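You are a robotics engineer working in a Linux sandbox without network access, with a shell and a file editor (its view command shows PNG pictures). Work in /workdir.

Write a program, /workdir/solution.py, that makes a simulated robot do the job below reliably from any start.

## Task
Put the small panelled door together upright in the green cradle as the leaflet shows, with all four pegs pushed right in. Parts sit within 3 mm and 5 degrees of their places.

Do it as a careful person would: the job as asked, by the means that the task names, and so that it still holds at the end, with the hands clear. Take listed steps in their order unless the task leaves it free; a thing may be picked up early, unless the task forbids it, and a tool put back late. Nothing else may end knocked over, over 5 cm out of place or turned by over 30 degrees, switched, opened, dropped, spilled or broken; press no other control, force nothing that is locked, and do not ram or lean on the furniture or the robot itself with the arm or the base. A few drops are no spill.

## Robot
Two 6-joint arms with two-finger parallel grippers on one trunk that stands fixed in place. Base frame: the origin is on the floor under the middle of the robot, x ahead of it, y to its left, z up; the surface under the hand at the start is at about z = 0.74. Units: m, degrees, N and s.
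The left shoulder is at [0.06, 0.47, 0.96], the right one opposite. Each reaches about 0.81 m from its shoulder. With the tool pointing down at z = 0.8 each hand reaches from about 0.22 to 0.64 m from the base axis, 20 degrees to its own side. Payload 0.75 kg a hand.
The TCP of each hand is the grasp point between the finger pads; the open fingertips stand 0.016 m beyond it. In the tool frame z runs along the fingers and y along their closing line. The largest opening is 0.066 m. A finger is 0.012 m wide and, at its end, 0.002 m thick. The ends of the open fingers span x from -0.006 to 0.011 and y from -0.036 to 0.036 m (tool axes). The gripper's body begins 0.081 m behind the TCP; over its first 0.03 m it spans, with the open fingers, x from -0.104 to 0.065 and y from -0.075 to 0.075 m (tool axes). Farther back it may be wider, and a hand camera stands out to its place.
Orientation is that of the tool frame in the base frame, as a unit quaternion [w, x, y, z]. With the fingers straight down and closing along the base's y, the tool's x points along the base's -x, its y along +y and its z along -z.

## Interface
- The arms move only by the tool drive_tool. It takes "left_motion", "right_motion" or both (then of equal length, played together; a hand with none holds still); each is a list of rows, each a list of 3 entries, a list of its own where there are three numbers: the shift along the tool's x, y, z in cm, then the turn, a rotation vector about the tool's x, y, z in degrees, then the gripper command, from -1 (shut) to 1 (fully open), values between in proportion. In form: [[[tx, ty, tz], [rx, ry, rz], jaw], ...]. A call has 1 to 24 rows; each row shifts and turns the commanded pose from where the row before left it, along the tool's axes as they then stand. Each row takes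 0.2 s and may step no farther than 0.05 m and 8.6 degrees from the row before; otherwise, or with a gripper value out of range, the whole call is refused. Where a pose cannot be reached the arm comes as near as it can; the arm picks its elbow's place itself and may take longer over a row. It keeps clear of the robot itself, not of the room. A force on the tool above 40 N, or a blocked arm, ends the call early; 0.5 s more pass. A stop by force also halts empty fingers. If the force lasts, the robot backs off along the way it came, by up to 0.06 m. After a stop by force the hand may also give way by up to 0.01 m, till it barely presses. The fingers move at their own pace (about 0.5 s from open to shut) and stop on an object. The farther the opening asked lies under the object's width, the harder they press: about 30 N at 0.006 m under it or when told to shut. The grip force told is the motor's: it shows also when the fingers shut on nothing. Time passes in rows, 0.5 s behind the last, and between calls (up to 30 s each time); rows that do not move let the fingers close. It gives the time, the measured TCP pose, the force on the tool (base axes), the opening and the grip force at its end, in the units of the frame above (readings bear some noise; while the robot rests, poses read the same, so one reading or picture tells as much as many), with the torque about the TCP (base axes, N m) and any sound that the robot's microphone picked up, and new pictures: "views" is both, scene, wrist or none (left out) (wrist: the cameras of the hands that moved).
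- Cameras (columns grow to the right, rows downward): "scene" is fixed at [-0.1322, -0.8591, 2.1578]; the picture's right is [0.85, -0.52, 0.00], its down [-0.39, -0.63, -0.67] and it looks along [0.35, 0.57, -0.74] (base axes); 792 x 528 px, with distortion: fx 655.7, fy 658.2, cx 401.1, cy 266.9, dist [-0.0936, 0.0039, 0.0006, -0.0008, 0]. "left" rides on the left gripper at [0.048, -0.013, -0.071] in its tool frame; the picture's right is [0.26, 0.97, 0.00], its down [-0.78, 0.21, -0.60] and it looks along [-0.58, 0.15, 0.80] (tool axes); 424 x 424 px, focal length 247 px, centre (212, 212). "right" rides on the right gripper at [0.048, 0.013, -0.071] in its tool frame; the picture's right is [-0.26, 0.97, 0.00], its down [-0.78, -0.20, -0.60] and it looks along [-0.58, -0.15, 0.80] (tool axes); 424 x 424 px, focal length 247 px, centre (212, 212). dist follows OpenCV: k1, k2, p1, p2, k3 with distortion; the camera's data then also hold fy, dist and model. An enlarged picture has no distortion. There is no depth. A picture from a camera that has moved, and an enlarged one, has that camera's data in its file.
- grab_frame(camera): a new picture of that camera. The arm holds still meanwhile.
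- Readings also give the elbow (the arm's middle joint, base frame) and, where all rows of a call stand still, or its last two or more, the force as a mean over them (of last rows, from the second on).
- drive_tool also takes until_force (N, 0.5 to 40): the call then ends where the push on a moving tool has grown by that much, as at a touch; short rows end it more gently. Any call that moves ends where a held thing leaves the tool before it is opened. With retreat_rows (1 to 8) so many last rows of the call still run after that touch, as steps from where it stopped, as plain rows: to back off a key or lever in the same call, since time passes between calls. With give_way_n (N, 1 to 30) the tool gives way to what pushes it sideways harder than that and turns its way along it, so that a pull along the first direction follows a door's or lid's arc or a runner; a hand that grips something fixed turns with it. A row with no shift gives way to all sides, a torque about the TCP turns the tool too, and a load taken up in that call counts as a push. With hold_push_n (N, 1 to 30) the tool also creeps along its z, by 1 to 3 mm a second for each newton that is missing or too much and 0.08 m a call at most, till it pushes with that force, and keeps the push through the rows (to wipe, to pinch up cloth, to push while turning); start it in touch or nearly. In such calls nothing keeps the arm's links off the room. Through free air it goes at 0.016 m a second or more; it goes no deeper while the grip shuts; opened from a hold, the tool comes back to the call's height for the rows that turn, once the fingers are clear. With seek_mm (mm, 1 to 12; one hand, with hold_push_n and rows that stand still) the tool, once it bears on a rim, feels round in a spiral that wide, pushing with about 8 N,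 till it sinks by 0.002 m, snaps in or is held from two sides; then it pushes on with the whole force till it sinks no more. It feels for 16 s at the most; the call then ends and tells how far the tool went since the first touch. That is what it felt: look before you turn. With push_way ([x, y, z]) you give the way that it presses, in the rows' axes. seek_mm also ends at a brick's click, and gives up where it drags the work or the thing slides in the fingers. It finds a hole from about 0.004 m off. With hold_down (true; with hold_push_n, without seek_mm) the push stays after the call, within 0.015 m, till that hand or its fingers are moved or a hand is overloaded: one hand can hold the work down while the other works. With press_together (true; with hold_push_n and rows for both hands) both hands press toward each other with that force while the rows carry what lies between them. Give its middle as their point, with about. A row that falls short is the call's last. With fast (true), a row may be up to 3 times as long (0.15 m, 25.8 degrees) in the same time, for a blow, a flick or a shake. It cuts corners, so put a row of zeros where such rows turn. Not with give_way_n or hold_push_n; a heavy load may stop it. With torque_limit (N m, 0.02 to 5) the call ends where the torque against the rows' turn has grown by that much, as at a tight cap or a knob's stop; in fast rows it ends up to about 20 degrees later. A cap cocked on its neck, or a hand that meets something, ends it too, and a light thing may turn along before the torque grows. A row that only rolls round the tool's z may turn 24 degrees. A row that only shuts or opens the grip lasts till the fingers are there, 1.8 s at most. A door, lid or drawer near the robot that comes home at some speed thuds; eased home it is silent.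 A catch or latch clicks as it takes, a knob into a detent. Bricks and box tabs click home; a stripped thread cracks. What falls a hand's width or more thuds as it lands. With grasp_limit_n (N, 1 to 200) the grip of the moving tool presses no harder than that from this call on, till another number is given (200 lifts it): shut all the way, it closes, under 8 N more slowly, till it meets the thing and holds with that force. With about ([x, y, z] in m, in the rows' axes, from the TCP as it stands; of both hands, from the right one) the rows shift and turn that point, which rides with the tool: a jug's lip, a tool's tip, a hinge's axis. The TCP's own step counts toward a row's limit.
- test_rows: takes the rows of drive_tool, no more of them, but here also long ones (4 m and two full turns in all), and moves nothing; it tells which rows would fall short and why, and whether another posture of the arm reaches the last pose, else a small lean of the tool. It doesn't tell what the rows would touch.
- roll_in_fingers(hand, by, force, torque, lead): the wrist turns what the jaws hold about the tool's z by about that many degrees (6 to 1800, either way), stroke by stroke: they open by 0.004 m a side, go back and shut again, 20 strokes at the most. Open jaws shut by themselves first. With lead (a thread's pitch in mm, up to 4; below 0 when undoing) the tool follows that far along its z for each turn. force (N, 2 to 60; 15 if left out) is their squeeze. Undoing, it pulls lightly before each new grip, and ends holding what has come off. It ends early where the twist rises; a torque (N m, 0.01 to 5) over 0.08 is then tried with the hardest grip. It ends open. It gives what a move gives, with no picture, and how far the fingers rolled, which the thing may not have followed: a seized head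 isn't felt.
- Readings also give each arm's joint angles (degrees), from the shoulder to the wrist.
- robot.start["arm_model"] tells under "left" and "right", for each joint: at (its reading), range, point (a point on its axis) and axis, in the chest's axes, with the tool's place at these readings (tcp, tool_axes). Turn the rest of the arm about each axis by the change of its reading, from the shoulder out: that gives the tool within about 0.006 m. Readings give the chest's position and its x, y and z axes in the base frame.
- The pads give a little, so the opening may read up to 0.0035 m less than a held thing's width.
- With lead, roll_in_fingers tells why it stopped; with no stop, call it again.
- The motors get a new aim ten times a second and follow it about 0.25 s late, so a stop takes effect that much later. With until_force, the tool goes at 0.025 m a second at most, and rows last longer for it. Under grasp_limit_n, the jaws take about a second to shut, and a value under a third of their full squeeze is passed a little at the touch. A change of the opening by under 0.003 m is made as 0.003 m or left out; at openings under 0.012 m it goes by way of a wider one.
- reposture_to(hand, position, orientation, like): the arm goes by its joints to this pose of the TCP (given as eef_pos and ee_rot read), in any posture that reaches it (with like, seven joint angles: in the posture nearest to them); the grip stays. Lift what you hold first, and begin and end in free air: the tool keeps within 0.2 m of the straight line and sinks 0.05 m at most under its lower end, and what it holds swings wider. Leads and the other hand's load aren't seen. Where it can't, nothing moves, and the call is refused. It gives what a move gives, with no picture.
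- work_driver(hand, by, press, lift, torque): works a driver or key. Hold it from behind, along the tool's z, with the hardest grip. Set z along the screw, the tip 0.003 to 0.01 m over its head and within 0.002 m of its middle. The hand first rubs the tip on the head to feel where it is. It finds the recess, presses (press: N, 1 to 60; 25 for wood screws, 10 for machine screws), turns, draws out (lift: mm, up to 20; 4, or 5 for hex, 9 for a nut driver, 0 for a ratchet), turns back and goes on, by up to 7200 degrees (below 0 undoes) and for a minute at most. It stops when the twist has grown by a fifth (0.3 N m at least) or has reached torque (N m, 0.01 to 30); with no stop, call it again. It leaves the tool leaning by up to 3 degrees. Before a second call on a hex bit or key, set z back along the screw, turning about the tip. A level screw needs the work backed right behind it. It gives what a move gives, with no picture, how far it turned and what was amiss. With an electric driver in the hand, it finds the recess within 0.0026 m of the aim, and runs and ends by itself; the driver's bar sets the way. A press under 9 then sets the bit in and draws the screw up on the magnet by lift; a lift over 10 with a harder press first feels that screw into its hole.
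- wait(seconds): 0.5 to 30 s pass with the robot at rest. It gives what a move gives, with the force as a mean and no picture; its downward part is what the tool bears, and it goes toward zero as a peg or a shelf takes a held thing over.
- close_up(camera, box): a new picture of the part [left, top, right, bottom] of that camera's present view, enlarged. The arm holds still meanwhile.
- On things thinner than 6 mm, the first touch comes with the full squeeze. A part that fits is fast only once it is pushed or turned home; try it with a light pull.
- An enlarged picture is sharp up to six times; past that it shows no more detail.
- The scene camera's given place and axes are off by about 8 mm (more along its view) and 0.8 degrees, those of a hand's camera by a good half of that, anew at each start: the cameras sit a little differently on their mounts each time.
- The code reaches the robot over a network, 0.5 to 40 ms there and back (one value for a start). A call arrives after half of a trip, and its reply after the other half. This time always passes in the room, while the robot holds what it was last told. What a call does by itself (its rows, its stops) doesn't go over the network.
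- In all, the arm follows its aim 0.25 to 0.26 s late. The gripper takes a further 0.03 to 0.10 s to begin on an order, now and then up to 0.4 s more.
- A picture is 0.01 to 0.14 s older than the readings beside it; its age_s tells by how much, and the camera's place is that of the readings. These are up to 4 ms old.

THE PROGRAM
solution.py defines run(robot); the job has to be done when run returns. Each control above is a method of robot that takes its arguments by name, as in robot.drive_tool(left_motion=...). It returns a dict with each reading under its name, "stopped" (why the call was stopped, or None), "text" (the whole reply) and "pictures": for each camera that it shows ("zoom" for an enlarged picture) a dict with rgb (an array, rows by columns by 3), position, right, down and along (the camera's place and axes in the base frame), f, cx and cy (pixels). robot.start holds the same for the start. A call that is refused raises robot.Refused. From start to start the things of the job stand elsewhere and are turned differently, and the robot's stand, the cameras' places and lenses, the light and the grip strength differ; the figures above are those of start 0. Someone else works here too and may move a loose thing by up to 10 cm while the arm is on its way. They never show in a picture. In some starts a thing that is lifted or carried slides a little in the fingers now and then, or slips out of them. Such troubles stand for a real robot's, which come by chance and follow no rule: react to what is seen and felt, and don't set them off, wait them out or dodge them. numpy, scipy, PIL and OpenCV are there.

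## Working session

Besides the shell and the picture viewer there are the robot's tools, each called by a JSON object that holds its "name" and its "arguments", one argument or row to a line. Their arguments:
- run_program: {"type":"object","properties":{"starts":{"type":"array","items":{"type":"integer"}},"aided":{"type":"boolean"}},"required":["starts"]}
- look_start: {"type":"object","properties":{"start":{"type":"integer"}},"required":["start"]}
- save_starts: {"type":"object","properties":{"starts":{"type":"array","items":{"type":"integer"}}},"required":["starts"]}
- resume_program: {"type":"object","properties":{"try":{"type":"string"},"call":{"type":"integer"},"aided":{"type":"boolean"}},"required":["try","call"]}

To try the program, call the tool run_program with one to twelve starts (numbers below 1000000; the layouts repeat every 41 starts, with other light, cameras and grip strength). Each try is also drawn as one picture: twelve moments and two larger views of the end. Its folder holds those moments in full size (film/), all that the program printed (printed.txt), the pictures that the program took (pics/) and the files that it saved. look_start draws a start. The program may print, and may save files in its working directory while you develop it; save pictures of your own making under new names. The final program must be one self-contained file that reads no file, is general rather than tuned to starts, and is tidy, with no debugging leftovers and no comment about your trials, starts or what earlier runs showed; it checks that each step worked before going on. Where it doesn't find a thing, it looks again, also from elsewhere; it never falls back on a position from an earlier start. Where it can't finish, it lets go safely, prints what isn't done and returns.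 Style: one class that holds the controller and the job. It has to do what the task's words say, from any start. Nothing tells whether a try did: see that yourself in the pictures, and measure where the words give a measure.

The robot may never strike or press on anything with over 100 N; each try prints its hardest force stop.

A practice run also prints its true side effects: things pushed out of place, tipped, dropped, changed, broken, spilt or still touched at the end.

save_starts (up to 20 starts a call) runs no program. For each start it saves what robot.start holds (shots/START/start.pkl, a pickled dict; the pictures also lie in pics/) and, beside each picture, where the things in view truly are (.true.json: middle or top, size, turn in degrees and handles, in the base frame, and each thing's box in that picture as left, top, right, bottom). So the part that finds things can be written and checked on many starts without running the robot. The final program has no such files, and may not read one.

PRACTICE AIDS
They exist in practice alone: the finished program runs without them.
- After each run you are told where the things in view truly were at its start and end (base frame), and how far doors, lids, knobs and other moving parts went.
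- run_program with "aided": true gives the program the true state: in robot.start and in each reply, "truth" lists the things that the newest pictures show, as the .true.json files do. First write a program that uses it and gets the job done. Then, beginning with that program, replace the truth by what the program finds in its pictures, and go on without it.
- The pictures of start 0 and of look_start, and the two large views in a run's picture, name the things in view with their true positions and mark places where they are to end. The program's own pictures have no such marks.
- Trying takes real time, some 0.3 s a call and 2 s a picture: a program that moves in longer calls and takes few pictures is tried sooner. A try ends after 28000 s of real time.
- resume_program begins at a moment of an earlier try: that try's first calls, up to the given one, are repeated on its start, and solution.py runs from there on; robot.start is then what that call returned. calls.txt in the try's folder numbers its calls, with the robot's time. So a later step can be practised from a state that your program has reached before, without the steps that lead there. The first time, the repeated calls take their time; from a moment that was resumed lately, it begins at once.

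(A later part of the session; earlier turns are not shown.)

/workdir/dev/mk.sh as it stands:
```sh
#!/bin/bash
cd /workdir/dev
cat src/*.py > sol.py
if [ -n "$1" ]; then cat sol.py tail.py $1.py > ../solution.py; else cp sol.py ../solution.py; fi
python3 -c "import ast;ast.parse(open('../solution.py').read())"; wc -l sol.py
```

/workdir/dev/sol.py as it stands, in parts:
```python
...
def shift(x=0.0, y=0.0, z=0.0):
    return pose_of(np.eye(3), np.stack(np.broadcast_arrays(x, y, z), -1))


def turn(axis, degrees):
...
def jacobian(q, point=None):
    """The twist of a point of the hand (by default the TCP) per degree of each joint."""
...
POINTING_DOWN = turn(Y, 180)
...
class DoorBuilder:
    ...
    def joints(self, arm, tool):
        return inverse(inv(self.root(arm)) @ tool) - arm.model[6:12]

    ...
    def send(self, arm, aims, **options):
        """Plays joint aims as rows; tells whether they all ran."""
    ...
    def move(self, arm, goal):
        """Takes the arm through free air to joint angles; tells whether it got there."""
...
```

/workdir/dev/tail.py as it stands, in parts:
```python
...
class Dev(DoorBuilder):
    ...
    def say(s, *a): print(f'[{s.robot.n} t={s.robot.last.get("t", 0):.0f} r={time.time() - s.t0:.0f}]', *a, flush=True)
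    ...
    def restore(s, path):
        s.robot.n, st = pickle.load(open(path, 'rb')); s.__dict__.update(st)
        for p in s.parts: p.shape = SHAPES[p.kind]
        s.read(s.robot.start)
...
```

{"name": "run_program", "arguments": {
  "starts": [0],
  "aided": true
}}

```text
start 0: the program crashed; ended at 288 s after 133 calls; force stops 0; side effects: none; picture: runs/010_start0/film.png
truly, at the start (base frame, m): wide bottom rail middle [0.42, 0.02, 0.781], turned -90.0 degrees; narrow top rail middle [0.355, 0.02, 0.777], turned -90.0 degrees; oak stile middle [0.56, 0.37, 0.864], turned -90.0 degrees; oak stile middle [0.56, 0.295, 0.864], turned -90.0 degrees; oak muntin middle [0.56, 0.225, 0.832], turned -90.0 degrees; walnut panel middle [0.49, -0.205, 0.833], turned -90.0 degrees; maple panel middle [0.49, -0.295, 0.833], turned -90.0 degrees; maple panel middle [0.57, -0.205, 0.833], turned -90.0 degrees; walnut panel middle [0.57, -0.295, 0.833], turned -90.0 degrees; walnut peg middle [0.43, 0.355, 0.775], turned -90.0 degrees; walnut peg middle [0.43, 0.305, 0.775], turned -90.0 degrees; walnut peg middle [0.43, 0.255, 0.775], turned -90.0 degrees; walnut peg middle [0.43, 0.205, 0.775], turned -90.0 degrees; door cradle middle [0.52, 0.02, 0.797], turned -90.0 degrees; panelled door kit board middle [0.47, 0.02, 0.767], turned -90.0 degrees
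truly, at the end (base frame, m): wide bottom rail middle [0.42, 0.02, 0.781], turned -90.0 degrees; narrow top rail middle [0.355, 0.02, 0.777], turned -90.0 degrees; oak stile middle [0.56, 0.37, 0.864], turned -90.0 degrees; oak stile middle [0.56, 0.295, 0.864], turned -90.0 degrees; oak muntin middle [0.56, 0.225, 0.832], turned -90.0 degrees; walnut panel middle [0.49, -0.205, 0.833], turned -90.0 degrees; maple panel middle [0.49, -0.295, 0.833], turned -90.0 degrees; maple panel middle [0.57, -0.205, 0.833], turned -90.0 degrees; walnut panel middle [0.57, -0.295, 0.833], turned -90.0 degrees; walnut peg middle [0.43, 0.355, 0.775], turned -90.0 degrees; walnut peg middle [0.43, 0.305, 0.775], turned -90.0 degrees; walnut peg middle [0.43, 0.255, 0.775], turned -90.0 degrees; walnut peg middle [0.43, 0.205, 0.775], turned -90.0 degrees; door cradle middle [0.52, 0.02, 0.797], turned -90.0 degrees; panelled door kit board middle [0.47, 0.02, 0.767], turned -90.0 degrees; panelled door leaflet middle [0.817, 0.009, 0.873], turned -88.0 degrees
 want [-1.2  -0.87  0.    0.42  0.    0.  ] got [-0.2  -0.32 -0.4   1.64  0.03 -0.75] err [-0.93 -1.22  0.81 -0.23 -0.03 -0.24]
     want [-0.83  0.    0.   -1.36  0.24  0.85] got [-0.17  0.08 -0.07 -2.8  -1.02  1.25] err [-1.39  0.4  -0.65  0.37  0.14 -0.27]
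     want [-0.75 -0.33  0.    1.68  1.26 -0.55] got [-0.14 -2.45  0.63  2.34  1.83 -1.07] err [ 0.15 -0.9  -1.15 -0.09 -0.06 -0.05]
     want [ 0.    2.77 -1.11 -1.28  0.    0.84] got [-0.07  1.57 -1.49 -0.79  0.85  0.54] err [ 0.47 -0.2  -1.13  0.06 -0.12  0.19]
     want [ 0.    1.36  0.   -0.27 -0.7   0.15] got [-0.06 -0.01  0.34  0.54 -1.58 -0.19] err [-0.76 -0.35 -0.77 -0.01  0.14 -0.09]
     want [ 0.    1.15  0.   -0.85  0.67  0.38] got [-0.05  0.11  0.2  -1.    0.81  0.18] err [ 0.17  0.03 -0.92  0.14 -0.11  0.03]
     want [ 0.    0.91  0.    0.13 -0.26  0.22] got [0.03 0.08 0.03 0.47 0.63 0.24] err [ 0.65 -0.31 -0.52  0.01 -0.1   0.24]
[126 t=258 r=159] settle False
     want [0.   3.85 0.   0.   0.   0.  ] got [ 0.26  4.34  0.13  1.24  1.36 -1.17] err [ 1.77 -1.52  4.43 -0.52 -0.86  0.21]
     want [ 0.   -3.85  0.    0.    0.    0.  ] got [-0.27 -1.7  -1.03 -0.89  1.04  0.2 ] err [ 2.43 -0.61  1.69 -0.23 -0.86  0.41]
[128 t=262 r=165] after wait [ 1.18 -0.85  0.68 -0.31 -0.6   0.23]
     want [ -0.62  25.61  14.31  -9.3  -10.91   9.63] got [ -1.35  22.74  15.    -9.08 -10.1    9.47] err [ 1.25  0.34 -2.02  0.03 -0.01  0.19]
     want [  0.62 -25.37 -14.64   9.26  10.97  -9.64] got [  2.44 -25.82 -14.54   9.14  11.55  -9.25] err [-0.69 -1.26 -0.38  0.02  0.02  0.04]
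     want [ -0.62  25.34  14.7   -9.23 -10.97   9.63] got [ -0.42  23.87  15.34  -9.95 -10.47  10.2 ] err [ 0.52  0.08 -1.21  0.16  0.02  0.16]
     want [  0.62 -25.25 -14.83   9.23  10.96  -9.67] got [  1.68 -28.15 -12.49   8.89  10.42  -9.39] err [-0.27 -1.03 -1.15  0.08  0.1  -0.14]
Traceback (most recent call last):
  File "solution.py", line 1012, in run
    d.checkpoint('end')
    ~~~~~~~~~~~~^^^^^^^
  File "solution.py", line 952, in checkpoint
    pickle.dump((s.robot.n, s.state()), open(f'ck_{name}.pk', 'wb')); pickle.dump(s.moves, open('moves.pk', 'wb')); s.say('CHECKPOINT', name)
    ~~~~~~~~~~~^^^^^^^^^^^^^^^^^^^^^^^^^^^^^^^^^^^^^^^^^^^^^^^^^^^^^
AttributeError: Can't get local object 'run.<locals>.ff'
```

```bash
cd /workdir; head -75 runs/010_start0/printed.txt | cut -c1-260
```

```text
[4 t=10 r=5] cleared [array([-0.19,  0.61,  0.31, -0.03, -0.05, -0.07]), array([ 0.48,  0.97, -0.01, -0.18,  0.22,  0.51])]
[5 t=0 r=8] True [505.78  46.85 759.     0.     0.     0.38]
dict_keys(['stopped', 'text', 'taken', 'truth', 'pictures']) taken
[7 t=0 r=14] look left True q=0.73 dt=1.4 cam [ 18.18 -18.46 -19.07  -0.97   2.58   0.9 ] weak {'stile5': 0.41, 'muntin6': 0.24, 'peg12': 0.44, 'peg13': 0.46, 'peg14': 0.55}
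[9 t=0 r=18] look left True q=0.66 dt=0.2 cam [ 0.36 -0.54  0.05  0.27 -0.04 -0.06] weak {'stile5': 0.31, 'muntin6': 0.27, 'peg11': 0.23, 'peg12': 0.46, 'peg13': 0.38, 'peg14': 0.33}
[11 t=0 r=22] look left True q=0.89 dt=0.2 cam [ 0.46 -1.5   0.8  -0.4   0.01  0.09] weak {}
[13 t=0 r=26] look left False q=0.29 dt=0.2 cam [ 1.12 -0.37 -0.09 -0.1  -0.15  0.02] weak {}
[15 t=0 r=29] look left False q=0.45 dt=0.1 cam [ 0.2   1.54 -0.97  0.45 -0.1   0.  ] weak {}
[19 t=0 r=37] look left False q=0.32 dt=0.1 cam [ 1.66  0.29 -0.11  0.14 -0.55  0.23] weak {}
[21 t=0 r=40] look left False q=0.29 dt=0.1 cam [-1.03  1.26  0.34  0.48  0.12 -0.18] weak {}
[23 t=0 r=43] look left True q=0.90 dt=0.1 cam [ 0.05  0.03  0.07  0.06  0.11 -0.01] weak {'peg12': 0.54, 'peg13': 0.5}
[25 t=0 r=46] look left True q=0.58 dt=0.1 cam [ 0.69 -0.49 -0.19  0.06 -0.04  0.05] weak {'stile4': 0.19, 'stile5': 0.3, 'muntin6': 0.26, 'peg11': 0.3, 'peg12': 0.29, 'peg13': 0.07, 'peg14': 0.07}
[27 t=0 r=48] look left True q=0.92 dt=0.1 cam [ 0.83 -0.52 -0.02 -0.03  0.12  0.02] weak {'peg13': 0.53}
[28 t=68 r=50] True [-14.17  22.84   0.48   0.69  -0.74  -0.09  -0.56  -0.61   0.91   1.93   0.16  -2.51   2.58  -2.37   0.59  -0.14   0.19   0.1 ] 
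  sd [1.58 1.78 1.45 0.4  0.4  1.11 1.13 0.57 0.3  0.21 0.12 0.3  0.54 0.47 1.04 0.07 0.16 0.2 ] 
 [[ 0.18 -0.29 -0.2  -0.04 -0.2   0.01]
 [ 0.   -0.15 -0.05  0.21 -0.11  0.01]
 [ 0.19  0.08  0.3   0.16  0.12  0.25]
 [ 0.    0.08  0.04 -0.02 -0.01 -0.  ]]
[30 t=0 r=56] look right True q=0.85 dt=1.6 cam [13.36  2.11  3.72  2.78  2.59 -4.4 ] weak {'panel7': 0.45}
[32 t=0 r=60] look right True q=0.79 dt=0.6 cam [-0.67 -2.55  0.25 -0.64 -2.07 -0.75] weak {'panel10': 0.38}
[34 t=0 r=64] look right True q=0.88 dt=0.1 cam [-0.97  0.74 -0.29 -0.08 -0.09 -0.06] weak {'panel9': 0.55}
[36 t=0 r=67] look right True q=0.90 dt=0.1 cam [ 1.57  0.06 -0.6   0.37  0.02 -0.06] weak {}
[38 t=0 r=70] look right True q=0.95 dt=0.2 cam [-0.82  0.06  0.55 -0.06 -0.1  -0.09] weak {'panel8': 0.4}
[42 t=0 r=76] look right True q=0.85 dt=0.2 cam [ 0.22  0.3   0.42  0.08 -0.05 -0.08] weak {'stile4': 0.54}
[44 t=0 r=79] look right True q=0.94 dt=0.2 cam [-0.3   0.03 -0.14  0.04  0.02 -0.03] weak {}
[47 t=116 r=84] True [-1.97 21.49  0.36  0.2  -0.5  -0.   -0.02  0.6  -0.16  1.23  2.73 -5.53 -2.31  0.59  1.16  0.01 -0.36 -0.3 ] 
  sd [0.55 0.79 0.72 0.12 0.12 1.11 1.12 0.21 0.13 0.05 0.04 0.26 0.27 0.3  0.35 0.04 0.15 0.2 ] 
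 [[ 0.2  -0.28 -0.27 -0.04 -0.1   0.4 ]
 [ 0.   -0.14 -0.05 -0.48 -0.7  -0.01]
 [ 0.28  0.15  0.25  0.11  0.11  0.37]
 [ 0.    0.09  0.02  0.01 -0.02  0.  ]]
[47 t=116 r=84] 
[47 t=116 r=84] CHECKPOINT survey
[48 t=122 r=86] [-32.2   41.28  68.07 -50.71  53.2  -96.62] True [-2.85 -1.55  1.03 -0.09  0.27 -0.4 ]
     want [ -5.8   18.86 -28.78   3.66   5.21  -4.88] got [ -3.6   15.21 -27.8    5.01   6.54  -5.42] err [-0.12 -2.61 -1.86 -0.22 -0.01 -0.04]
     want [-2.12  4.45 -2.2  -1.24 -0.99  0.39] got [-3.16  7.61 -5.19 -0.64 -0.55  0.37] err [-0.03  1.05  1.06 -0.1   0.07  0.21]
     want [ 1.14 -2.69  2.21 -0.47  0.   -0.09] got [ 0.23 -0.24  1.59 -0.82 -1.14 -0.42] err [-0.41  0.99  1.55  0.02 -0.11 -0.19]
     want [ 0.89 -2.94  1.59  0.    0.64  0.57] got [ 1.01 -3.91  2.6  -1.22 -1.15  1.94] err [-1.08  0.48 -0.93  0.34  0.51 -0.03]
     want [ 0.    1.15 -1.27  1.2   1.98 -1.36] got [ 0.4   0.2  -0.17  0.97  2.39 -0.98] err [ 0.5  -0.52 -0.12  0.03 -0.06  0.15]
     want [ 0.    1.44 -1.54 -0.16  0.   -0.2 ] got [ 0.01 -0.02  0.11 -0.45 -0.34 -0.22] err [ 0.31 -0.29 -0.32  0.13 -0.13 -0.01]
     want [ 0.    1.14 -0.95  0.    0.    0.22] got [ 0.06  1.71 -0.15 -0.09 -0.24  0.03] err [ 0.1  -0.31  1.15  0.09 -0.2  -0.06]
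[55 t=135 r=92] settle False
     want [-1.18 -1.39  0.    0.78 -0.45 -0.2 ] got [-0.34 -0.87 -0.01  0.08 -0.68  0.72] err [-0.64 -0.25  0.14  0.15  0.19  0.07]
     want [-0.83 -0.52  0.    0.7   0.23 -0.92] got [-0.39 -0.19 -0.73  0.52 -0.16 -0.24] err [-0.89  0.01 -0.38  0.11  0.31  0.05]
     want [ 0.    0.34  0.   -0.14  0.97 -0.53] got [ 0.24  3.02  0.73  0.1   0.15 -0.72] err [-0.48 -0.62  3.19 -0.12 -0.21 -0.15]
     want [-0.63 -3.31  0.    0.    0.28  0.09] got [-1.88 -3.59 -0.21  0.59 -0.11 -0.1 ] err [ 0.37  0.69 -0.15 -0.04  0.15  0.02]
     want [ 1.19  0.35  0.   -0.44  0.45  0.1 ] got [ 2.65 -0.16  0.62  0.2   0.58 -0.19] err [-0.75 -1.5   0.31 -0.14 -0.03 -0.16]
     want [-1.44  0.66 -0.88 -0.56  0.    0.23] got [-1.82  1.06 -1.79 -1.15 -0.1   0.42] err [-0.09  0.8  -0.63  0.16  0.06  0.02]
     want [ 0.   -0.55  0.73  1.15  0.   -0.5 ] got [ 0.05 -0.21  1.08  1.28 -1.36 -0.65] err [-1.03  0.01  0.49 -0.09  0.18 -0.31]
[62 t=147 r=98] settle False
     want [0.   3.85 0.   0.   0.   0.  ] got [ 0.04  2.58  0.4   1.26  0.35 -0.03] err [-0.62 -0.95  3.97 -0.51  0.04 -0.17]
     want [ 0.   -3.85  0.    0.    0.    0.  ] got [ 0.04 -5.73  0.92 -0.08 -0.01  0.45] err [-0.58 -0.87 -0.89 -0.27  0.5  -0.04]
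     want [  0.   -27.23  45.38  -8.85  -7.03   7.18] got [  0.3  -26.32  45.61  -9.18  -8.87   7.53] err [-1.31 -0.57  0.82  0.07  0.23 -0.29]
     want [-0.74  0.   -1.63  0.59  1.83 -0.54] got [-2.56  0.21 -1.23  2.11  1.34 -1.67] err [ 0.86  0.41  1.24 -0.32 -0.1  -0.11]
     want [ 1.79 -0.46  0.   -1.64  0.27  1.21] got [ 1.17 -0.69 -0.06 -2.86  0.87  2.18] err [ 1.02  0.97 -0.78  0.25  0.06  0.31]
     want [ 0.    0.    0.    1.99 -0.92 -1.41] got [ 0.18  0.26 -0.35  1.9  -1.57 -1.58] err [-0.78  0.17 -0.05 -0.05  0.15 -0.26]
     want [0.   0.   0.   0.   0.93 0.19] got [-0.05 -0.48  2.4  -0.46  1.    0.77] err [ 1.18 -0.37  1.26 -0.14 -0.08  0.09]
     want [ 0.    0.43 -2.55  0.65  0.   -0.69] got [ 0.11  1.63 -3.87  1.36  1.56 -1.19] err [ 0.72 -0.16  0.56 -0.28 -0.23  0.14]
     want [ 0.   -1.29  1.64 -0.98 -1.68  0.66] got [ 0.2  -1.54  1.17 -1.66 -1.68  1.  ] err [-0.28  0.4  -0.93  0.1   0.12 -0.03]
[71 t=165 r=109] settle False
     want [ 1.68  4.3  -4.27  0.69  1.28 -0.37] got [ 1.41  2.94 -1.88  0.78  1.08 -0.45] err [ 0.96 -0.5   0.62 -0.11 -0.12 -0.03]
     want [ 0.    1.14 -2.28  0.19  0.   -0.08] got [ 0.06  3.88 -4.27  0.36 -0.18 -0.33] err [-0.9   0.37  1.11 -0.07  0.02 -0.12]
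     want [ 0.   -2.89  2.39 -0.42  0.    0.4 ] got [-0.11 -3.11  3.86 -0.02 -0.87  1.26] err [-0.08 -0.46  1.1  -0.15  0.36  0.09]
     want [ 0.    0.   -1.44 -0.22  0.82 -0.97] got [ 0.05 -0.3  -0.26  0.13  0.25 -0.94] err [-0.04 -0.48  0.69 -0.15  0.12 -0.13]
     want [ 0.    0.7  -1.65 -0.26  0.82 -0.1 ] got [-0.03 -0.14 -0.02 -0.23  2.4  -0.39] err [ 2.05 -0.56  0.64 -0.18 -0.43  0.16]
     want [ 0.    0.8  -1.61  0.   -1.6   0.28] got [ 0.4   2.56 -3.98  0.39 -1.42 -0.45] err [-1.07  0.17  0.01 -0.06 -0.04 -0.21]
     want [ 0.   -1.52  2.43 -0.95  0.    1.05] got [-0.26 -1.54  2.49  0.43  1.    0.23] err [ 0.92 -0.63  0.81 -0.28 -0.24  0.08]
[78 t=176 r=115] settle False
     want [0.   3.85 0.   0.   0.   0.  ] got [-0.01  3.94 -0.88 -0.71  1.32  0.37] err [ 1.99 -0.38  3.62 -0.32 -0.66  0.35]
     want [ 0.   -3.85  0.    0.    0.    0.  ] got [ 0.22 -6.74  1.61 -0.39 -0.23  0.61] err [ 1.98 -0.4  -1.71 -0.01 -0.15  0.44]
     want [  0.    10.42 -10.99   1.84  -0.93  -1.84] got [  0.37  11.91 -13.3    1.16  -0.54  -1.18] err [-0.68  0.7  -0.67  0.1   0.24  0.09]
     want [ 0.   -1.01  1.86  0.36  0.   -0.5 ] got [ 0.02 -0.22  2.42 -0.29 -0.63  0.01] err [-0.18  0.18  0.83  0.03  0.08 -0.05]
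     want [ 0.   -1.08  0.    0.4   0.36 -0.35] got [-0.01 -0.35  0.03  0.31 -0.44 -0.08] err [-0.59  0.09  0.62 -0.    0.2  -0.12]
     want [ 0.   -0.75  0.    0.1   0.78 -0.27] got [ 0.17 -0.53  1.28 -0.06  0.24  0.28] err [ 0.02 -0.37  1.11 -0.06  0.14 -0.02]
```

```bash
cd /workdir/dev; cat > x2.py <<'E'

def run(robot):
    d = Dev(robot); d.restore('/workdir/runs/010_start0/ck_survey.pk')
    arm = d.arms[0]; np.set_printoptions(precision=3)
    home = shift(-20, 20, 150) @ turn(X, -45) @ turn(Z, 90) @ POINTING_DOWN
    d.move(arm, d.joints(arm, home)); c = arm.aim.copy(); L = []
    def go(tag, aims):
        d.send(arm, aims); L.append((tag, arm.aim - c, arm.q - c)); print(tag, 'aim', arm.aim - c, 'q', arm.q - c)
    for i in range(4): go('still', [c] * 3)
    e = np.eye(6)
    for i in range(6): go('q1 jump in band', [c + e[1] * 0.4 * (-1) ** i] * 3 + [c])
    for i in range(6): go('q1 jump 1.2', [c + e[1] * 1.2 * (-1) ** i] * 3 + [c])
    for i in range(4): go('q1 slow 1.2', list(np.linspace(c, c + e[1] * 1.2 * (-1) ** i, 12)) + list(np.linspace(c + e[1] * 1.2 * (-1) ** i, c, 12)))
    for i in range(6): go('q4 jump 0.6', [c + e[4] * 0.6 * (-1) ** i] * 3 + [c])
    for i in range(6): go('q0 jump 0.5', [c + e[0] * 0.5 * (-1) ** i] * 3 + [c])
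    for x in np.r_[np.arange(0.1, 0.8, 0.1), np.arange(0.6, -0.8, -0.1), np.arange(-0.6, 0.01, 0.1)]: go('all creep', [c + x * np.array([.6, 1.5, 1, .7, .7, 1])] * 2)
    pickle.dump(L, open('L.pk', 'wb'))
E
./mk.sh x2
```

```text
910 sol.py
```

{"name": "resume_program", "arguments": {
  "try": "010_start0",
  "call": 47
}}

```text
start 0: the program ran to its end; ended at 206 s after 61 calls; force stops 0; side effects: none; picture: runs/011_start0/film.png
truly, at the start (base frame, m): wide bottom rail middle [0.42, 0.02, 0.781], turned -90.0 degrees; narrow top rail middle [0.355, 0.02, 0.777], turned -90.0 degrees; oak stile middle [0.56, 0.37, 0.864], turned -90.0 degrees; oak stile middle [0.56, 0.295, 0.864], turned -90.0 degrees; oak muntin middle [0.56, 0.225, 0.832], turned -90.0 degrees; walnut panel middle [0.49, -0.205, 0.833], turned -90.0 degrees; maple panel middle [0.49, -0.295, 0.833], turned -90.0 degrees; maple panel middle [0.57, -0.205, 0.833], turned -90.0 degrees; walnut panel middle [0.57, -0.295, 0.833], turned -90.0 degrees; walnut peg middle [0.43, 0.355, 0.775], turned -90.0 degrees; walnut peg middle [0.43, 0.305, 0.775], turned -90.0 degrees; walnut peg middle [0.43, 0.255, 0.775], turned -90.0 degrees; walnut peg middle [0.43, 0.205, 0.775], turned -90.0 degrees; door cradle middle [0.52, 0.02, 0.797], turned -90.0 degrees; panelled door kit board middle [0.47, 0.02, 0.767], turned -90.0 degrees
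truly, at the end (base frame, m): wide bottom rail middle [0.42, 0.02, 0.781], turned -90.0 degrees; narrow top rail middle [0.355, 0.02, 0.777], turned -90.0 degrees; oak stile middle [0.56, 0.37, 0.864], turned -90.0 degrees; oak stile middle [0.56, 0.295, 0.864], turned -90.0 degrees; oak muntin middle [0.56, 0.225, 0.832], turned -90.0 degrees; walnut panel middle [0.49, -0.205, 0.833], turned -90.0 degrees; maple panel middle [0.57, -0.205, 0.833], turned -90.0 degrees; walnut panel middle [0.57, -0.295, 0.833], turned -90.0 degrees; walnut peg middle [0.43, 0.355, 0.775], turned -90.0 degrees; walnut peg middle [0.43, 0.305, 0.775], turned -90.0 degrees; walnut peg middle [0.43, 0.255, 0.775], turned -90.0 degrees; walnut peg middle [0.43, 0.205, 0.775], turned -90.0 degrees; door cradle middle [0.52, 0.02, 0.797], turned -90.0 degrees; panelled door kit board middle [0.47, 0.02, 0.767], turned -90.0 degrees; panelled door leaflet middle [0.817, 0.009, 0.873], turned -88.0 degrees; oak drawer pull middle [0.405, -0.69, 0.754], turned 87.0 degrees
88]
all creep aim [0.12 0.3  0.2  0.14 0.14 0.2 ] q [-0.245  1.232  0.797  0.192 -0.019  0.398]
all creep aim [0.18 0.45 0.3  0.21 0.21 0.3 ] q [-0.194  1.226  0.894  0.589  0.47   0.362]
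all creep aim [0.24 0.6  0.4  0.28 0.28 0.4 ] q [-0.021  1.216  0.909  0.511  0.382  0.589]
all creep aim [0.3  0.75 0.5  0.35 0.35 0.5 ] q [-0.005  1.261  0.873  0.567  0.17   0.667]
all creep aim [0.36 0.9  0.6  0.42 0.42 0.6 ] q [0.026 1.444 0.969 0.676 0.335 0.68 ]
all creep aim [0.42 1.05 0.7  0.49 0.49 0.7 ] q [0.076 1.585 1.194 0.599 0.248 1.072]
all creep aim [0.36 0.9  0.6  0.42 0.42 0.6 ] q [0.094 1.621 1.16  0.602 0.351 1.081]
all creep aim [0.3  0.75 0.5  0.35 0.35 0.5 ] q [0.091 1.604 1.199 0.661 0.393 0.777]
all creep aim [0.24 0.6  0.4  0.28 0.28 0.4 ] q [0.093 1.609 1.19  0.615 0.375 0.699]
all creep aim [0.18 0.45 0.3  0.21 0.21 0.3 ] q [0.094 1.613 1.128 0.511 0.205 0.393]
all creep aim [0.12 0.3  0.2  0.14 0.14 0.2 ] q [0.079 1.599 0.91  0.498 0.345 0.292]
all creep aim [0.06 0.15 0.1  0.07 0.07 0.1 ] q [ 0.086  1.57   0.776  0.214 -0.226  0.115]
all creep aim [0. 0. 0. 0. 0. 0.] q [ 0.083  1.577  0.746  0.21  -0.173  0.109]
all creep aim [-0.06 -0.15 -0.1  -0.07 -0.07 -0.1 ] q [-0.028  1.574  0.758  0.378 -0.059 -0.343]
all creep aim [-0.12 -0.3  -0.2  -0.14 -0.14 -0.2 ] q [-0.02   1.573  0.707  0.096 -0.161 -0.109]
all creep aim [-0.18 -0.45 -0.3  -0.21 -0.21 -0.3 ] q [-0.038  1.544  0.703  0.107 -0.097 -0.179]
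all creep aim [-0.24 -0.6  -0.4  -0.28 -0.28 -0.4 ] q [-0.085  1.484  0.59   0.138 -0.102 -0.187]
all creep aim [-0.3  -0.75 -0.5  -0.35 -0.35 -0.5 ] q [-0.141  1.339  0.262 -0.084 -0.258 -0.291]
all creep aim [-0.36 -0.9  -0.6  -0.42 -0.42 -0.6 ] q [-0.128  1.297  0.065 -0.094 -0.14  -0.405]
all creep aim [-0.42 -1.05 -0.7  -0.49 -0.49 -0.7 ] q [-0.214  1.282 -0.384  0.081  0.02  -0.902]
all creep aim [-0.36 -0.9  -0.6  -0.42 -0.42 -0.6 ] q [-0.231  1.28  -0.421 -0.006 -0.144 -0.706]
all creep aim [-0.3  -0.75 -0.5  -0.35 -0.35 -0.5 ] q [-0.248  1.244 -0.317 -0.079 -0.249 -0.291]
all creep aim [-0.24 -0.6  -0.4  -0.28 -0.28 -0.4 ] q [-0.235  1.228 -0.097  0.093 -0.217 -0.305]
all creep aim [-0.18 -0.45 -0.3  -0.21 -0.21 -0.3 ] q [-0.234  1.245  0.061 -0.195 -0.25   0.005]
all creep aim [-0.12 -0.3  -0.2  -0.14 -0.14 -0.2 ] q [-0.218  1.191  0.157  0.182  0.053 -0.009]
all creep aim [-0.06 -0.15 -0.1  -0.07 -0.07 -0.1 ] q [-0.215  1.199  0.408  0.199 -0.024  0.011]
all creep aim [0. 0. 0. 0. 0. 0.] q [-0.211  1.216  0.604  0.42   0.072  0.105]
```

```bash
cd /workdir; head -36 runs/011_start0/printed.txt | cut -c1-200; ls runs/006_start0/*.pk; cat dev/e4.py dev/e5.py; head -60 runs/007_start0/printed.txt | cut -c1-200
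```

```text
still aim [0. 0. 0. 0. 0. 0.] q [-0.004  1.735  0.366  0.304 -0.342  0.106]
still aim [0. 0. 0. 0. 0. 0.] q [-0.008  1.727  0.378  0.305 -0.335  0.105]
still aim [0. 0. 0. 0. 0. 0.] q [-0.014  1.702  0.425  0.294 -0.359  0.112]
still aim [0. 0. 0. 0. 0. 0.] q [-0.001  1.7    0.432  0.276 -0.307  0.095]
q1 jump in band aim [0. 0. 0. 0. 0. 0.] q [-0.035  1.682  0.486  0.206 -0.016  0.205]
q1 jump in band aim [0. 0. 0. 0. 0. 0.] q [-0.023  1.656  0.658  0.298 -0.054  0.402]
q1 jump in band aim [0. 0. 0. 0. 0. 0.] q [-0.02   1.602  0.677  0.297  0.139  0.188]
q1 jump in band aim [0. 0. 0. 0. 0. 0.] q [-0.043  1.619  0.67   0.1    0.051  0.157]
q1 jump in band aim [0. 0. 0. 0. 0. 0.] q [-0.035  1.627  0.633  0.183  0.229  0.123]
q1 jump in band aim [0. 0. 0. 0. 0. 0.] q [-0.002  1.613  0.58   0.52   0.301  0.092]
q1 jump 1.2 aim [0. 0. 0. 0. 0. 0.] q [-0.01   1.814  0.544  0.193  0.158  0.019]
q1 jump 1.2 aim [0. 0. 0. 0. 0. 0.] q [-0.028  0.959  0.548  0.168  0.057  0.367]
q1 jump 1.2 aim [0. 0. 0. 0. 0. 0.] q [-0.035  1.846  0.687  0.279 -0.218  0.102]
q1 jump 1.2 aim [0. 0. 0. 0. 0. 0.] q [-0.043  1.012  0.785  0.16  -0.398  0.405]
q1 jump 1.2 aim [0. 0. 0. 0. 0. 0.] q [-0.065  1.666  0.816  0.271  0.129  0.283]
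q1 jump 1.2 aim [0. 0. 0. 0. 0. 0.] q [-0.038  0.747  0.886  0.212 -0.202  0.19 ]
q1 slow 1.2 aim [0. 0. 0. 0. 0. 0.] q [-0.034  1.629  0.387  0.296  0.254 -0.   ]
q1 slow 1.2 aim [0. 0. 0. 0. 0. 0.] q [-0.068  1.119  0.458  0.469 -0.049 -0.041]
q1 slow 1.2 aim [0. 0. 0. 0. 0. 0.] q [-0.063  1.714  0.597  0.222  0.069  0.1  ]
q1 slow 1.2 aim [0. 0. 0. 0. 0. 0.] q [-0.037  1.182  0.43   0.092 -0.118  0.219]
q4 jump 0.6 aim [0. 0. 0. 0. 0. 0.] q [-0.053  1.2    0.882  0.186 -0.263  0.071]
q4 jump 0.6 aim [0. 0. 0. 0. 0. 0.] q [-0.057  1.199  0.79   0.47   0.08  -0.222]
q4 jump 0.6 aim [0. 0. 0. 0. 0. 0.] q [-0.059  1.174  0.798  0.514  0.159 -0.104]
q4 jump 0.6 aim [0. 0. 0. 0. 0. 0.] q [-0.062  1.213  0.505  0.511 -0.266 -0.088]
q4 jump 0.6 aim [0. 0. 0. 0. 0. 0.] q [-0.062  1.175  0.571  0.042 -0.152  0.254]
q4 jump 0.6 aim [0. 0. 0. 0. 0. 0.] q [-0.075  1.165  0.627  0.473  0.06   0.145]
q0 jump 0.5 aim [0. 0. 0. 0. 0. 0.] q [ 0.157  1.189  0.516  0.39   0.093 -0.223]
q0 jump 0.5 aim [0. 0. 0. 0. 0. 0.] q [-0.216  1.184  0.576  0.364  0.178  0.177]
q0 jump 0.5 aim [0. 0. 0. 0. 0. 0.] q [ 0.033  1.224  0.503  0.07  -0.031  0.256]
q0 jump 0.5 aim [0. 0. 0. 0. 0. 0.] q [-0.418  1.229  0.497  0.39   0.077  0.077]
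q0 jump 0.5 aim [0. 0. 0. 0. 0. 0.] q [ 0.101  1.199  0.521  0.308 -0.111  0.094]
q0 jump 0.5 aim [0. 0. 0. 0. 0. 0.] q [-0.254  1.229  0.485  0.616  0.15  -0.204]
all creep aim [0.06 0.15 0.1  0.07 0.07 0.1 ] q [-0.249  1.25   0.441  0.688 -0.129 -0.288]
all creep aim [0.12 0.3  0.2  0.14 0.14 0.2 ] q [-0.245  1.232  0.797  0.192 -0.019  0.398]
all creep aim [0.18 0.45 0.3  0.21 0.21 0.3 ] q [-0.194  1.226  0.894  0.589  0.47   0.362]
all creep aim [0.24 0.6  0.4  0.28 0.28 0.4 ] q [-0.021  1.216  0.909  0.511  0.382  0.589]
runs/006_start0/log.pk
def run(robot):
    b=B(robot); log=[]
    b.go('right',[0.30,-0.35,1.05],DOWN)
    h='left'
    R=rx(-35)@rz(90)@DOWN
    print(R)
    p=np.array([0.46,0.06,0.93])
    b.go(h,[0.40,0.2,1.08],R)
    b.go(h,p,R,still=3)
    q0,d=ik(h,p,R); print(q0,d)
    pf,Rf,_,_=fk(h,q0)
    n=0
    for j,sc in ((0,1),(1,1),(3,1),(4,1.5),(5,1.5),(6,2)):
        for k,a in enumerate([.3,.6,1.,1.5,1.3,1.1,.9,.6,.3,0,-.5,-1.,-1.5,-1.3,-1.1,-.9,-.6,-.3,0]):
            q=q0.copy(); q[j]+=a*sc
            pp,RR,_,_=fk(h,q)
            r=b.go(h,pp,RR,still=1,quiet=True)
            name=None
            if k in (1,3,6,8,10,12,15,18): name=f'j{n:03d}'; b.snap(h,name); n+=1
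            log.append((j,a*sc,q,{k:v for k,v in r.items() if k.startswith(h) or k=='t'},name))
    pickle.dump(log,open('log.pk','wb'))
def run(robot):
    b=B(robot); log=[]
    b.go('right',[0.30,-0.35,1.05],DOWN,quiet=True)
    h='left'
    R=rx(-35)@rz(90)@DOWN
    p=np.array([0.46,0.06,0.93])
    b.go(h,[0.40,0.2,1.08],R,quiet=True)
    b.go(h,p,R,still=3,quiet=True)
    def show(tag,r):
        b.last.update(r); pm,Rm=b.pose(h); pc,Rc=b.cmd[h]
        print(tag,r['t'],np.array(r['left_joint angles'])[[0,1,3,4,5,6]],((pm-pc)*1000).round(1),rv(Rm@Rc.T).round(2),r['left_force'])
    for i in range(4): show('wait',robot.wait(seconds=1))
    for i in range(6): show('still',b.go(h,None,quiet=True))
    for i in range(8): show('tiny',b.go(h,p+[0,0,-1e-5*(i+1)],quiet=True))
    for i in range(12): show('z.5',b.go(h,p+[0,0,-5e-4*(i+1)],quiet=True))
    for i in range(8): show('z4',b.go(h,p+[0,0,-0.006-4e-3*(i+1)],nmin=4,quiet=True))
    for i in range(3): show('wait',robot.wait(seconds=3))
    for i in range(8): show('up4',b.go(h,p+[0,0,-0.038+4e-3*(i+1)],nmin=4,quiet=True))
    for i in range(3): show('wait',robot.wait(seconds=3))
wait 8.7 [ 36.1  32.4  74.4  33.5  56.3 111.1] [ 1.6  3.4 -0.4] [ 0.62  0.13 -0.13] [-5.6, 4.2, 0.2]
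wait 10.3 [ 36.1  32.4  74.4  33.5  56.3 111.1] [ 1.8  3.2 -0.3] [ 0.62  0.13 -0.13] [-5.9, 4.2, -0.5]
wait 11.8 [ 36.1  32.5  74.3  33.5  56.3 111.1] [ 1.7  3.1 -0.4] [ 0.62  0.13 -0.13] [-3.9, 3.9, 0.2]
wait 13.3 [ 36.2  32.5  74.3  33.5  56.3 111.1] [ 1.8  3.  -0.3] [ 0.54  0.05 -0.1 ] [-5.0, 3.5, 0.6]
still 14.0 [ 36.2  32.5  74.3  33.5  56.3 111.1] [ 1.9  2.9 -0.3] [ 0.54  0.05 -0.1 ] [-4.6, 2.5, 0.7]
still 14.7 [ 36.2  32.5  74.3  33.5  56.3 111.1] [ 1.9  2.9 -0.3] [ 0.54  0.05 -0.1 ] [-3.0, 2.9, 0.2]
still 15.4 [ 36.2  32.5  74.2  33.5  56.3 111.2] [ 2.   2.8 -0.3] [ 0.54  0.05 -0.1 ] [-3.6, 1.8, 0.0]
still 16.2 [ 36.2  32.5  74.2  33.5  56.3 111.2] [ 2.   2.8 -0.2] [ 0.62  0.08 -0.28] [-4.0, 2.6, 0.8]
still 16.9 [ 36.2  32.5  74.2  33.5  56.3 111.2] [ 2.   2.7 -0.2] [ 0.46  0.08 -0.28] [-3.5, 2.5, 0.5]
still 17.6 [ 36.2  32.5  74.2  33.5  56.3 111.2] [ 2.1  2.6 -0.2] [ 0.46  0.08 -0.28] [-3.1, 2.2, 0.4]
tiny 18.3 [ 36.2  32.5  74.2  33.5  56.3 111.2] [ 2.1  2.6 -0.2] [ 0.46  0.08 -0.28] [-3.5, 3.1, 0.9]
tiny 19.1 [ 36.2  32.5  74.2  33.5  56.3 111.2] [ 2.   2.5 -0.1] [ 0.46  0.08 -0.28] [-3.7, 2.7, 0.8]
tiny 19.8 [ 36.2  32.6  74.2  33.5  56.3 111.2] [ 2.1  2.5 -0.1] [ 0.46  0.08 -0.28] [-3.0, 2.3, -0.1]
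tiny 20.5 [ 36.2  32.6  74.2  33.5  56.3 111.2] [ 2.1  2.5 -0.1] [ 0.46  0.08 -0.28] [-3.3, 2.2, 0.6]
tiny 21.2 [ 36.2  32.6  74.1  33.5  56.3 111.2] [ 2.1  2.4 -0.1] [ 0.46  0.08 -0.28] [-4.1, 2.9, 0.7]
tiny 21.9 [ 36.2  32.6  74.1  33.5  56.3 111.2] [ 2.1  2.4 -0. ] [ 0.46  0.08 -0.28] [-3.3, 2.1, 0.3]
tiny 22.7 [ 36.2  32.6  74.1  33.5  56.3 111.2] [ 2.2  2.3 -0. ] [ 0.46  0.08 -0.28] [-3.3, 2.1, 1.2]
tiny 23.4 [ 36.2  32.6  74.1  33.5  56.3 111.2] [ 2.2  2.3 -0. ] [ 0.46  0.08 -0.28] [-2.3, 2.4, 0.0]
z.5 24.1 [ 36.2  32.6  74.1  33.5  56.2 111.2] [2.3 2.2 0.4] [ 0.51  0.03 -0.18] [-2.3, 1.7, 1.0]
z.5 24.8 [ 36.2  32.6  74.1  33.5  56.2 111.2] [2.3 2.2 0.9] [ 0.51  0.03 -0.18] [-2.2, 2.0, 0.3]
z.5 25.6 [ 36.2  32.6  74.1  33.5  56.  111.2] [3.  1.6 1.4] [ 0.44 -0.2  -0.11] [0.3, -1.4, 2.0]
z.5 26.3 [ 36.2  32.6  74.1  33.6  55.8 111.2] [3.5 1.3 1.9] [ 0.36 -0.23  0.07] [2.0, -0.6, 0.6]
z.5 27.0 [ 36.2  32.6  74.2  33.6  55.8 111.2] [3.3 1.4 2. ] [ 0.36 -0.23  0.07] [2.5, -1.3, 1.7]
z.5 27.7 [ 36.2  32.6  74.3  33.6  55.7 111.2] [3.4 1.7 2.1] [ 0.28 -0.15  0.05] [3.2, -2.0, 1.2]
z.5 28.4 [ 36.2  32.6  74.3  33.6  55.6 111.2] [3.2 1.5 2.4] [ 0.28 -0.15  0.05] [-0.1, 0.3, 1.8]
z.5 29.1 [ 36.2  32.6  74.3  33.7  55.5 111.2] [3.4 1.2 2.9] [ 0.34 -0.21  0.15] [0.4, -0.7, 2.1]
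z.5 29.9 [ 36.3  32.7  74.3  33.7  55.5 111.2] [3.3 1.2 3.3] [ 0.34 -0.21  0.15] [0.0, 0.0, 1.5]
z.5 30.6 [ 36.3  32.7  74.5  33.8  55.3 111. ] [3.1 1.4 2.4] [ 0.34 -0.21  0.15] [1.5, -1.7, 2.8]
z.5 31.3 [ 36.3  32.7  74.6  33.8  55.3 111. ] [3.  1.4 2.7] [ 0.34 -0.21  0.15] [1.7, -2.0, 0.6]
z.5 32.0 [ 36.3  32.7  74.6  33.8  55.3 111. ] [2.9 1.4 3.1] [ 0.34 -0.21  0.15] [1.8, -0.4, 1.5]
z4 33.4 [ 36.3  32.7  74.9  33.9  54.8 110.7] [3.  1.1 5.5] [ 0.2  -0.34  0.28] [1.4, -0.3, 2.7]
z4 34.7 [ 36.3  33.   75.2  34.2  54.3 110.3] [3.1 0.9 5.7] [ 0.28 -0.41  0.3 ] [0.5, 0.0, 3.1]
z4 36.0 [ 36.3  33.3  75.6  34.5  53.7 109.8] [3.1 0.9 4.9] [ 0.18 -0.36  0.2 ] [1.0, -0.5, 2.1]
z4 37.3 [ 36.3  33.7  76.1  34.8  53.2 109.2] [2.5 1.1 3.5] [ 0.26 -0.28  0.17] [-0.6, 0.7, 1.7]
z4 38.6 [ 36.3  33.9  76.5  35.2  52.7 108.7] [2.1 0.9 3.9] [ 0.2  -0.23  0.07] [1.9, -0.9, 1.8]
z4 40.0 [ 36.3  34.2  76.5  35.3  52.3 108.4] [3.  0.5 4.6] [ 0.2  -0.39  0.12] [0.8, -1.0, 2.4]
z4 41.3 [ 36.3  34.4  76.8  35.6  51.9 107.9] [2.4 0.6 5.3] [ 0.1  -0.49  0.07] [0.9, -0.6, 2.2]
z4 42.6 [ 36.3  34.7  77.2  35.8  51.4 107.5] [2.5 0.8 5.4] [ 0.26 -0.33  0.02] [-0.4, -1.6, 2.2]
wait 46.1 [ 36.3  34.7  77.2  35.8  51.4 107.5] [1.9 1.  4.5] [ 0.18 -0.26 -0.  ] [1.0, -0.2, 1.7]
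wait 49.6 [ 36.3  34.8  77.3  35.9  51.4 107.5] [1.9 1.2 3.5] [ 0.28 -0.15  0.05] [0.3, -0.1, 1.8]
wait 53.1 [ 36.3  34.8  77.4  35.9  51.4 107.5] [1.6 1.4 2.8] [ 0.28 -0.15  0.05] [0.1, -0.2, 1.3]
up4 54.5 [ 36.3  34.8  77.4  35.9  51.7 107.5] [ 0.7  1.9 -1.5] [ 0.36  0.18 -0.23] [-5.0, 4.0, -0.3]
up4 55.8 [ 36.3  34.8  77.3  35.7  51.9 107.8] [ 0.2  2.4 -5.7] [ 0.54  0.41 -0.04] [-0.8, 0.0, -0.3]
up4 57.1 [ 36.3  34.8  77.3  35.4  52.6 108.2] [-1.6  3.2 -9.9] [ 1.03  0.9  -0.11] [-3.0, 3.4, -2.1]
up4 58.4 [ 36.3  34.8  77.   35.1  53.  108.8] [ -1.8   3.3 -12.5] [1.21 1.13 0.07] [-1.4, 1.3, -1.5]
up4 59.8 [ 36.3  34.7  76.5  34.9  53.5 109.2] [ -1.2   3.  -14.1] [1.21 1.28 0.02] [0.7, -0.4, -3.0]
up4 61.1 [ 36.3  34.5  76.2  34.6  54.  109.6] [ -1.2   3.  -15. ] [ 1.28  1.31 -0.16] [0.3, -1.0, -3.3]
up4 62.4 [ 36.3  34.3  76.   34.3  54.5 110. ] [ -1.5   3.5 -15.7] [ 1.46  1.33 -0.08] [-0.3, 0.8, -3.6]
up4 63.7 [ 36.3  34.   75.8  34.2  54.9 110.3] [ -1.7   3.3 -15.9] [ 1.31  1.28 -0.24] [1.1, -0.5, -3.3]
wait 67.2 [ 36.3  33.9  75.7  34.2  54.9 110.3] [ -1.4   3.  -14.8] [ 1.21  1.23 -0.13] [2.0, -0.3, -2.5]
wait 70.8 [ 36.3  33.8  75.6  34.2  54.9 110.3] [ -1.1   2.8 -13.4] [ 1.05  1.08 -0.08] [1.4, -0.8, -1.5]
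wait 74.2 [ 36.3  33.8  75.5  34.1  54.9 110.3] [ -0.8   2.6 -12.6] [ 1.1   0.98 -0.14] [1.1, -0.8, -1.3]
```

```bash
cd /workdir/dev; cat > x2.py <<'E'

def run(robot):
    d = Dev(robot); d.restore('/workdir/runs/010_start0/ck_survey.pk')
    arm = d.arms[0]; np.set_printoptions(precision=3)
    home = shift(-20, 20, 150) @ turn(X, -45) @ turn(Z, 90) @ POINTING_DOWN
    d.move(arm, d.joints(arm, home)); c = arm.aim.copy(); L = []
    def go(tag, aims):
        d.send(arm, aims); r = d.robot.last
        tau = np.degrees(jacobian(arm.q)).T @ np.r_[np.array(r.get('left_mean force', r['left_force'])) / 1000, r['left_ft_torque']]
        L.append((tag, arm.aim - c, arm.q - c, tau, r['t']))
    e = np.eye(6)
    for name, j, lever in (('q1', 1, 11), ('q5', 5, 4)):
        for v in (0.02, 0.05, 0.1, 0.2, 0.4, 0.8):
            n = 6; Q = [arm.q]
            for i in range(10):
                go((name, v), list(np.linspace(arm.aim, arm.aim + e[j] * v * n / lever * (-1) ** i, n + 1)[1:])); Q.append(arm.q)
            print(name, v, np.diff(Q, axis=0).std(0), np.diff([l[3] for l in L[-10:]], axis=0).std(0))
    w = np.array([0.4, 0.5, 0.7, 1, 1, 1])
    for k, v in enumerate((0.004, 0.012, 0.04)):
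        s = (-1) ** k
        go('edge', list(np.linspace(arm.aim, arm.aim + s * np.array([.8, 2, 1.2, .7, .7, 1]), 20)[1:])); Q = [arm.q - arm.aim]
        for i in range(20):
            go(('sweep', v), list(np.linspace(arm.aim, arm.aim + s * w * v * 10, 11)[1:])); Q.append(arm.q - arm.aim)
        print('sweep', v, np.diff(Q[8:], axis=0).std(0), np.std(Q[8:], axis=0))
    pickle.dump(L, open('L.pk', 'wb')); d.say('end')
E
./mk.sh x2
```

```text
910 sol.py
```

{"name": "resume_program", "arguments": {
  "try": "010_start0",
  "call": 47
}}

```text
start 0: the program ran to its end; ended at 495 s after 184 calls; force stops 0; side effects: pd cradle is still touched; picture: runs/012_start0/film.png
truly, at the start (base frame, m): wide bottom rail middle [0.42, 0.02, 0.781], turned -90.0 degrees; narrow top rail middle [0.355, 0.02, 0.777], turned -90.0 degrees; oak stile middle [0.56, 0.37, 0.864], turned -90.0 degrees; oak stile middle [0.56, 0.295, 0.864], turned -90.0 degrees; oak muntin middle [0.56, 0.225, 0.832], turned -90.0 degrees; walnut panel middle [0.49, -0.205, 0.833], turned -90.0 degrees; maple panel middle [0.49, -0.295, 0.833], turned -90.0 degrees; maple panel middle [0.57, -0.205, 0.833], turned -90.0 degrees; walnut panel middle [0.57, -0.295, 0.833], turned -90.0 degrees; walnut peg middle [0.43, 0.355, 0.775], turned -90.0 degrees; walnut peg middle [0.43, 0.305, 0.775], turned -90.0 degrees; walnut peg middle [0.43, 0.255, 0.775], turned -90.0 degrees; walnut peg middle [0.43, 0.205, 0.775], turned -90.0 degrees; door cradle middle [0.52, 0.02, 0.797], turned -90.0 degrees; panelled door kit board middle [0.47, 0.02, 0.767], turned -90.0 degrees
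truly, at the end (base frame, m): wide bottom rail middle [0.42, 0.02, 0.781], turned -90.0 degrees; narrow top rail middle [0.355, 0.02, 0.777], turned -90.0 degrees; oak stile middle [0.56, 0.37, 0.864], turned -90.0 degrees; oak stile middle [0.56, 0.295, 0.864], turned -90.0 degrees; oak muntin middle [0.56, 0.225, 0.832], turned -90.0 degrees; walnut panel middle [0.49, -0.205, 0.833], turned -90.0 degrees; maple panel middle [0.57, -0.205, 0.833], turned -90.0 degrees; walnut panel middle [0.57, -0.295, 0.833], turned -90.0 degrees; walnut peg middle [0.43, 0.355, 0.775], turned -90.0 degrees; walnut peg middle [0.43, 0.305, 0.775], turned -90.0 degrees; walnut peg middle [0.43, 0.255, 0.775], turned -90.0 degrees; walnut peg middle [0.43, 0.205, 0.775], turned -90.0 degrees; door cradle middle [0.52, 0.02, 0.797], turned -90.0 degrees; panelled door kit board middle [0.47, 0.02, 0.767], turned -90.0 degrees; panelled door leaflet middle [0.817, 0.009, 0.873], turned -88.0 degrees; oak drawer pull middle [0.405, -0.69, 0.754], turned 87.0 degrees
q1 0.02 [0.007 0.008 0.013 0.022 0.023 0.021] [0.102 0.116 0.089 0.036 0.081 0.036]
q1 0.05 [0.006 0.011 0.016 0.016 0.016 0.008] [0.105 0.074 0.067 0.02  0.065 0.041]
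q1 0.1 [0.007 0.01  0.059 0.017 0.08  0.023] [0.524 0.567 0.344 0.158 0.099 0.029]
q1 0.2 [0.012 0.016 0.021 0.026 0.036 0.019] [0.643 0.525 0.876 0.171 0.562 0.03 ]
q1 0.4 [0.009 0.013 0.031 0.089 0.084 0.087] [0.348 0.634 0.794 0.234 0.385 0.039]
q1 0.8 [0.018 0.016 0.048 0.13  0.263 0.262] [0.948 1.131 1.669 0.359 0.87  0.031]
q5 0.02 [0.014 0.01  0.016 0.037 0.038 0.091] [0.501 0.468 0.461 0.13  0.373 0.038]
q5 0.05 [0.007 0.015 0.028 0.025 0.031 0.045] [0.296 0.576 1.087 0.26  0.626 0.033]
q5 0.1 [0.007 0.01  0.023 0.019 0.084 0.036] [0.355 0.382 0.78  0.219 0.49  0.045]
q5 0.2 [0.01  0.015 0.06  0.152 0.091 0.192] [0.573 0.464 1.057 0.238 0.723 0.046]
q5 0.4 [0.015 0.021 0.028 0.17  0.116 0.192] [0.803 0.883 1.568 0.352 0.922 0.129]
q5 0.8 [0.009 0.028 0.062 0.144 0.24  0.481] [0.647 0.543 1.444 0.215 0.921 0.124]
sweep 0.004 [0.05  0.031 0.067 0.167 0.183 0.217] [0.181 0.12  0.149 0.2   0.339 0.24 ]
sweep 0.012 [0.061 0.058 0.146 0.167 0.262 0.207] [0.253 0.084 0.174 0.158 0.25  0.409]
sweep 0.04 [0.068 0.08  0.146 0.181 0.198 0.174] [0.093 0.472 0.329 0.156 0.147 0.177]
[231 t=495 r=249] end
```

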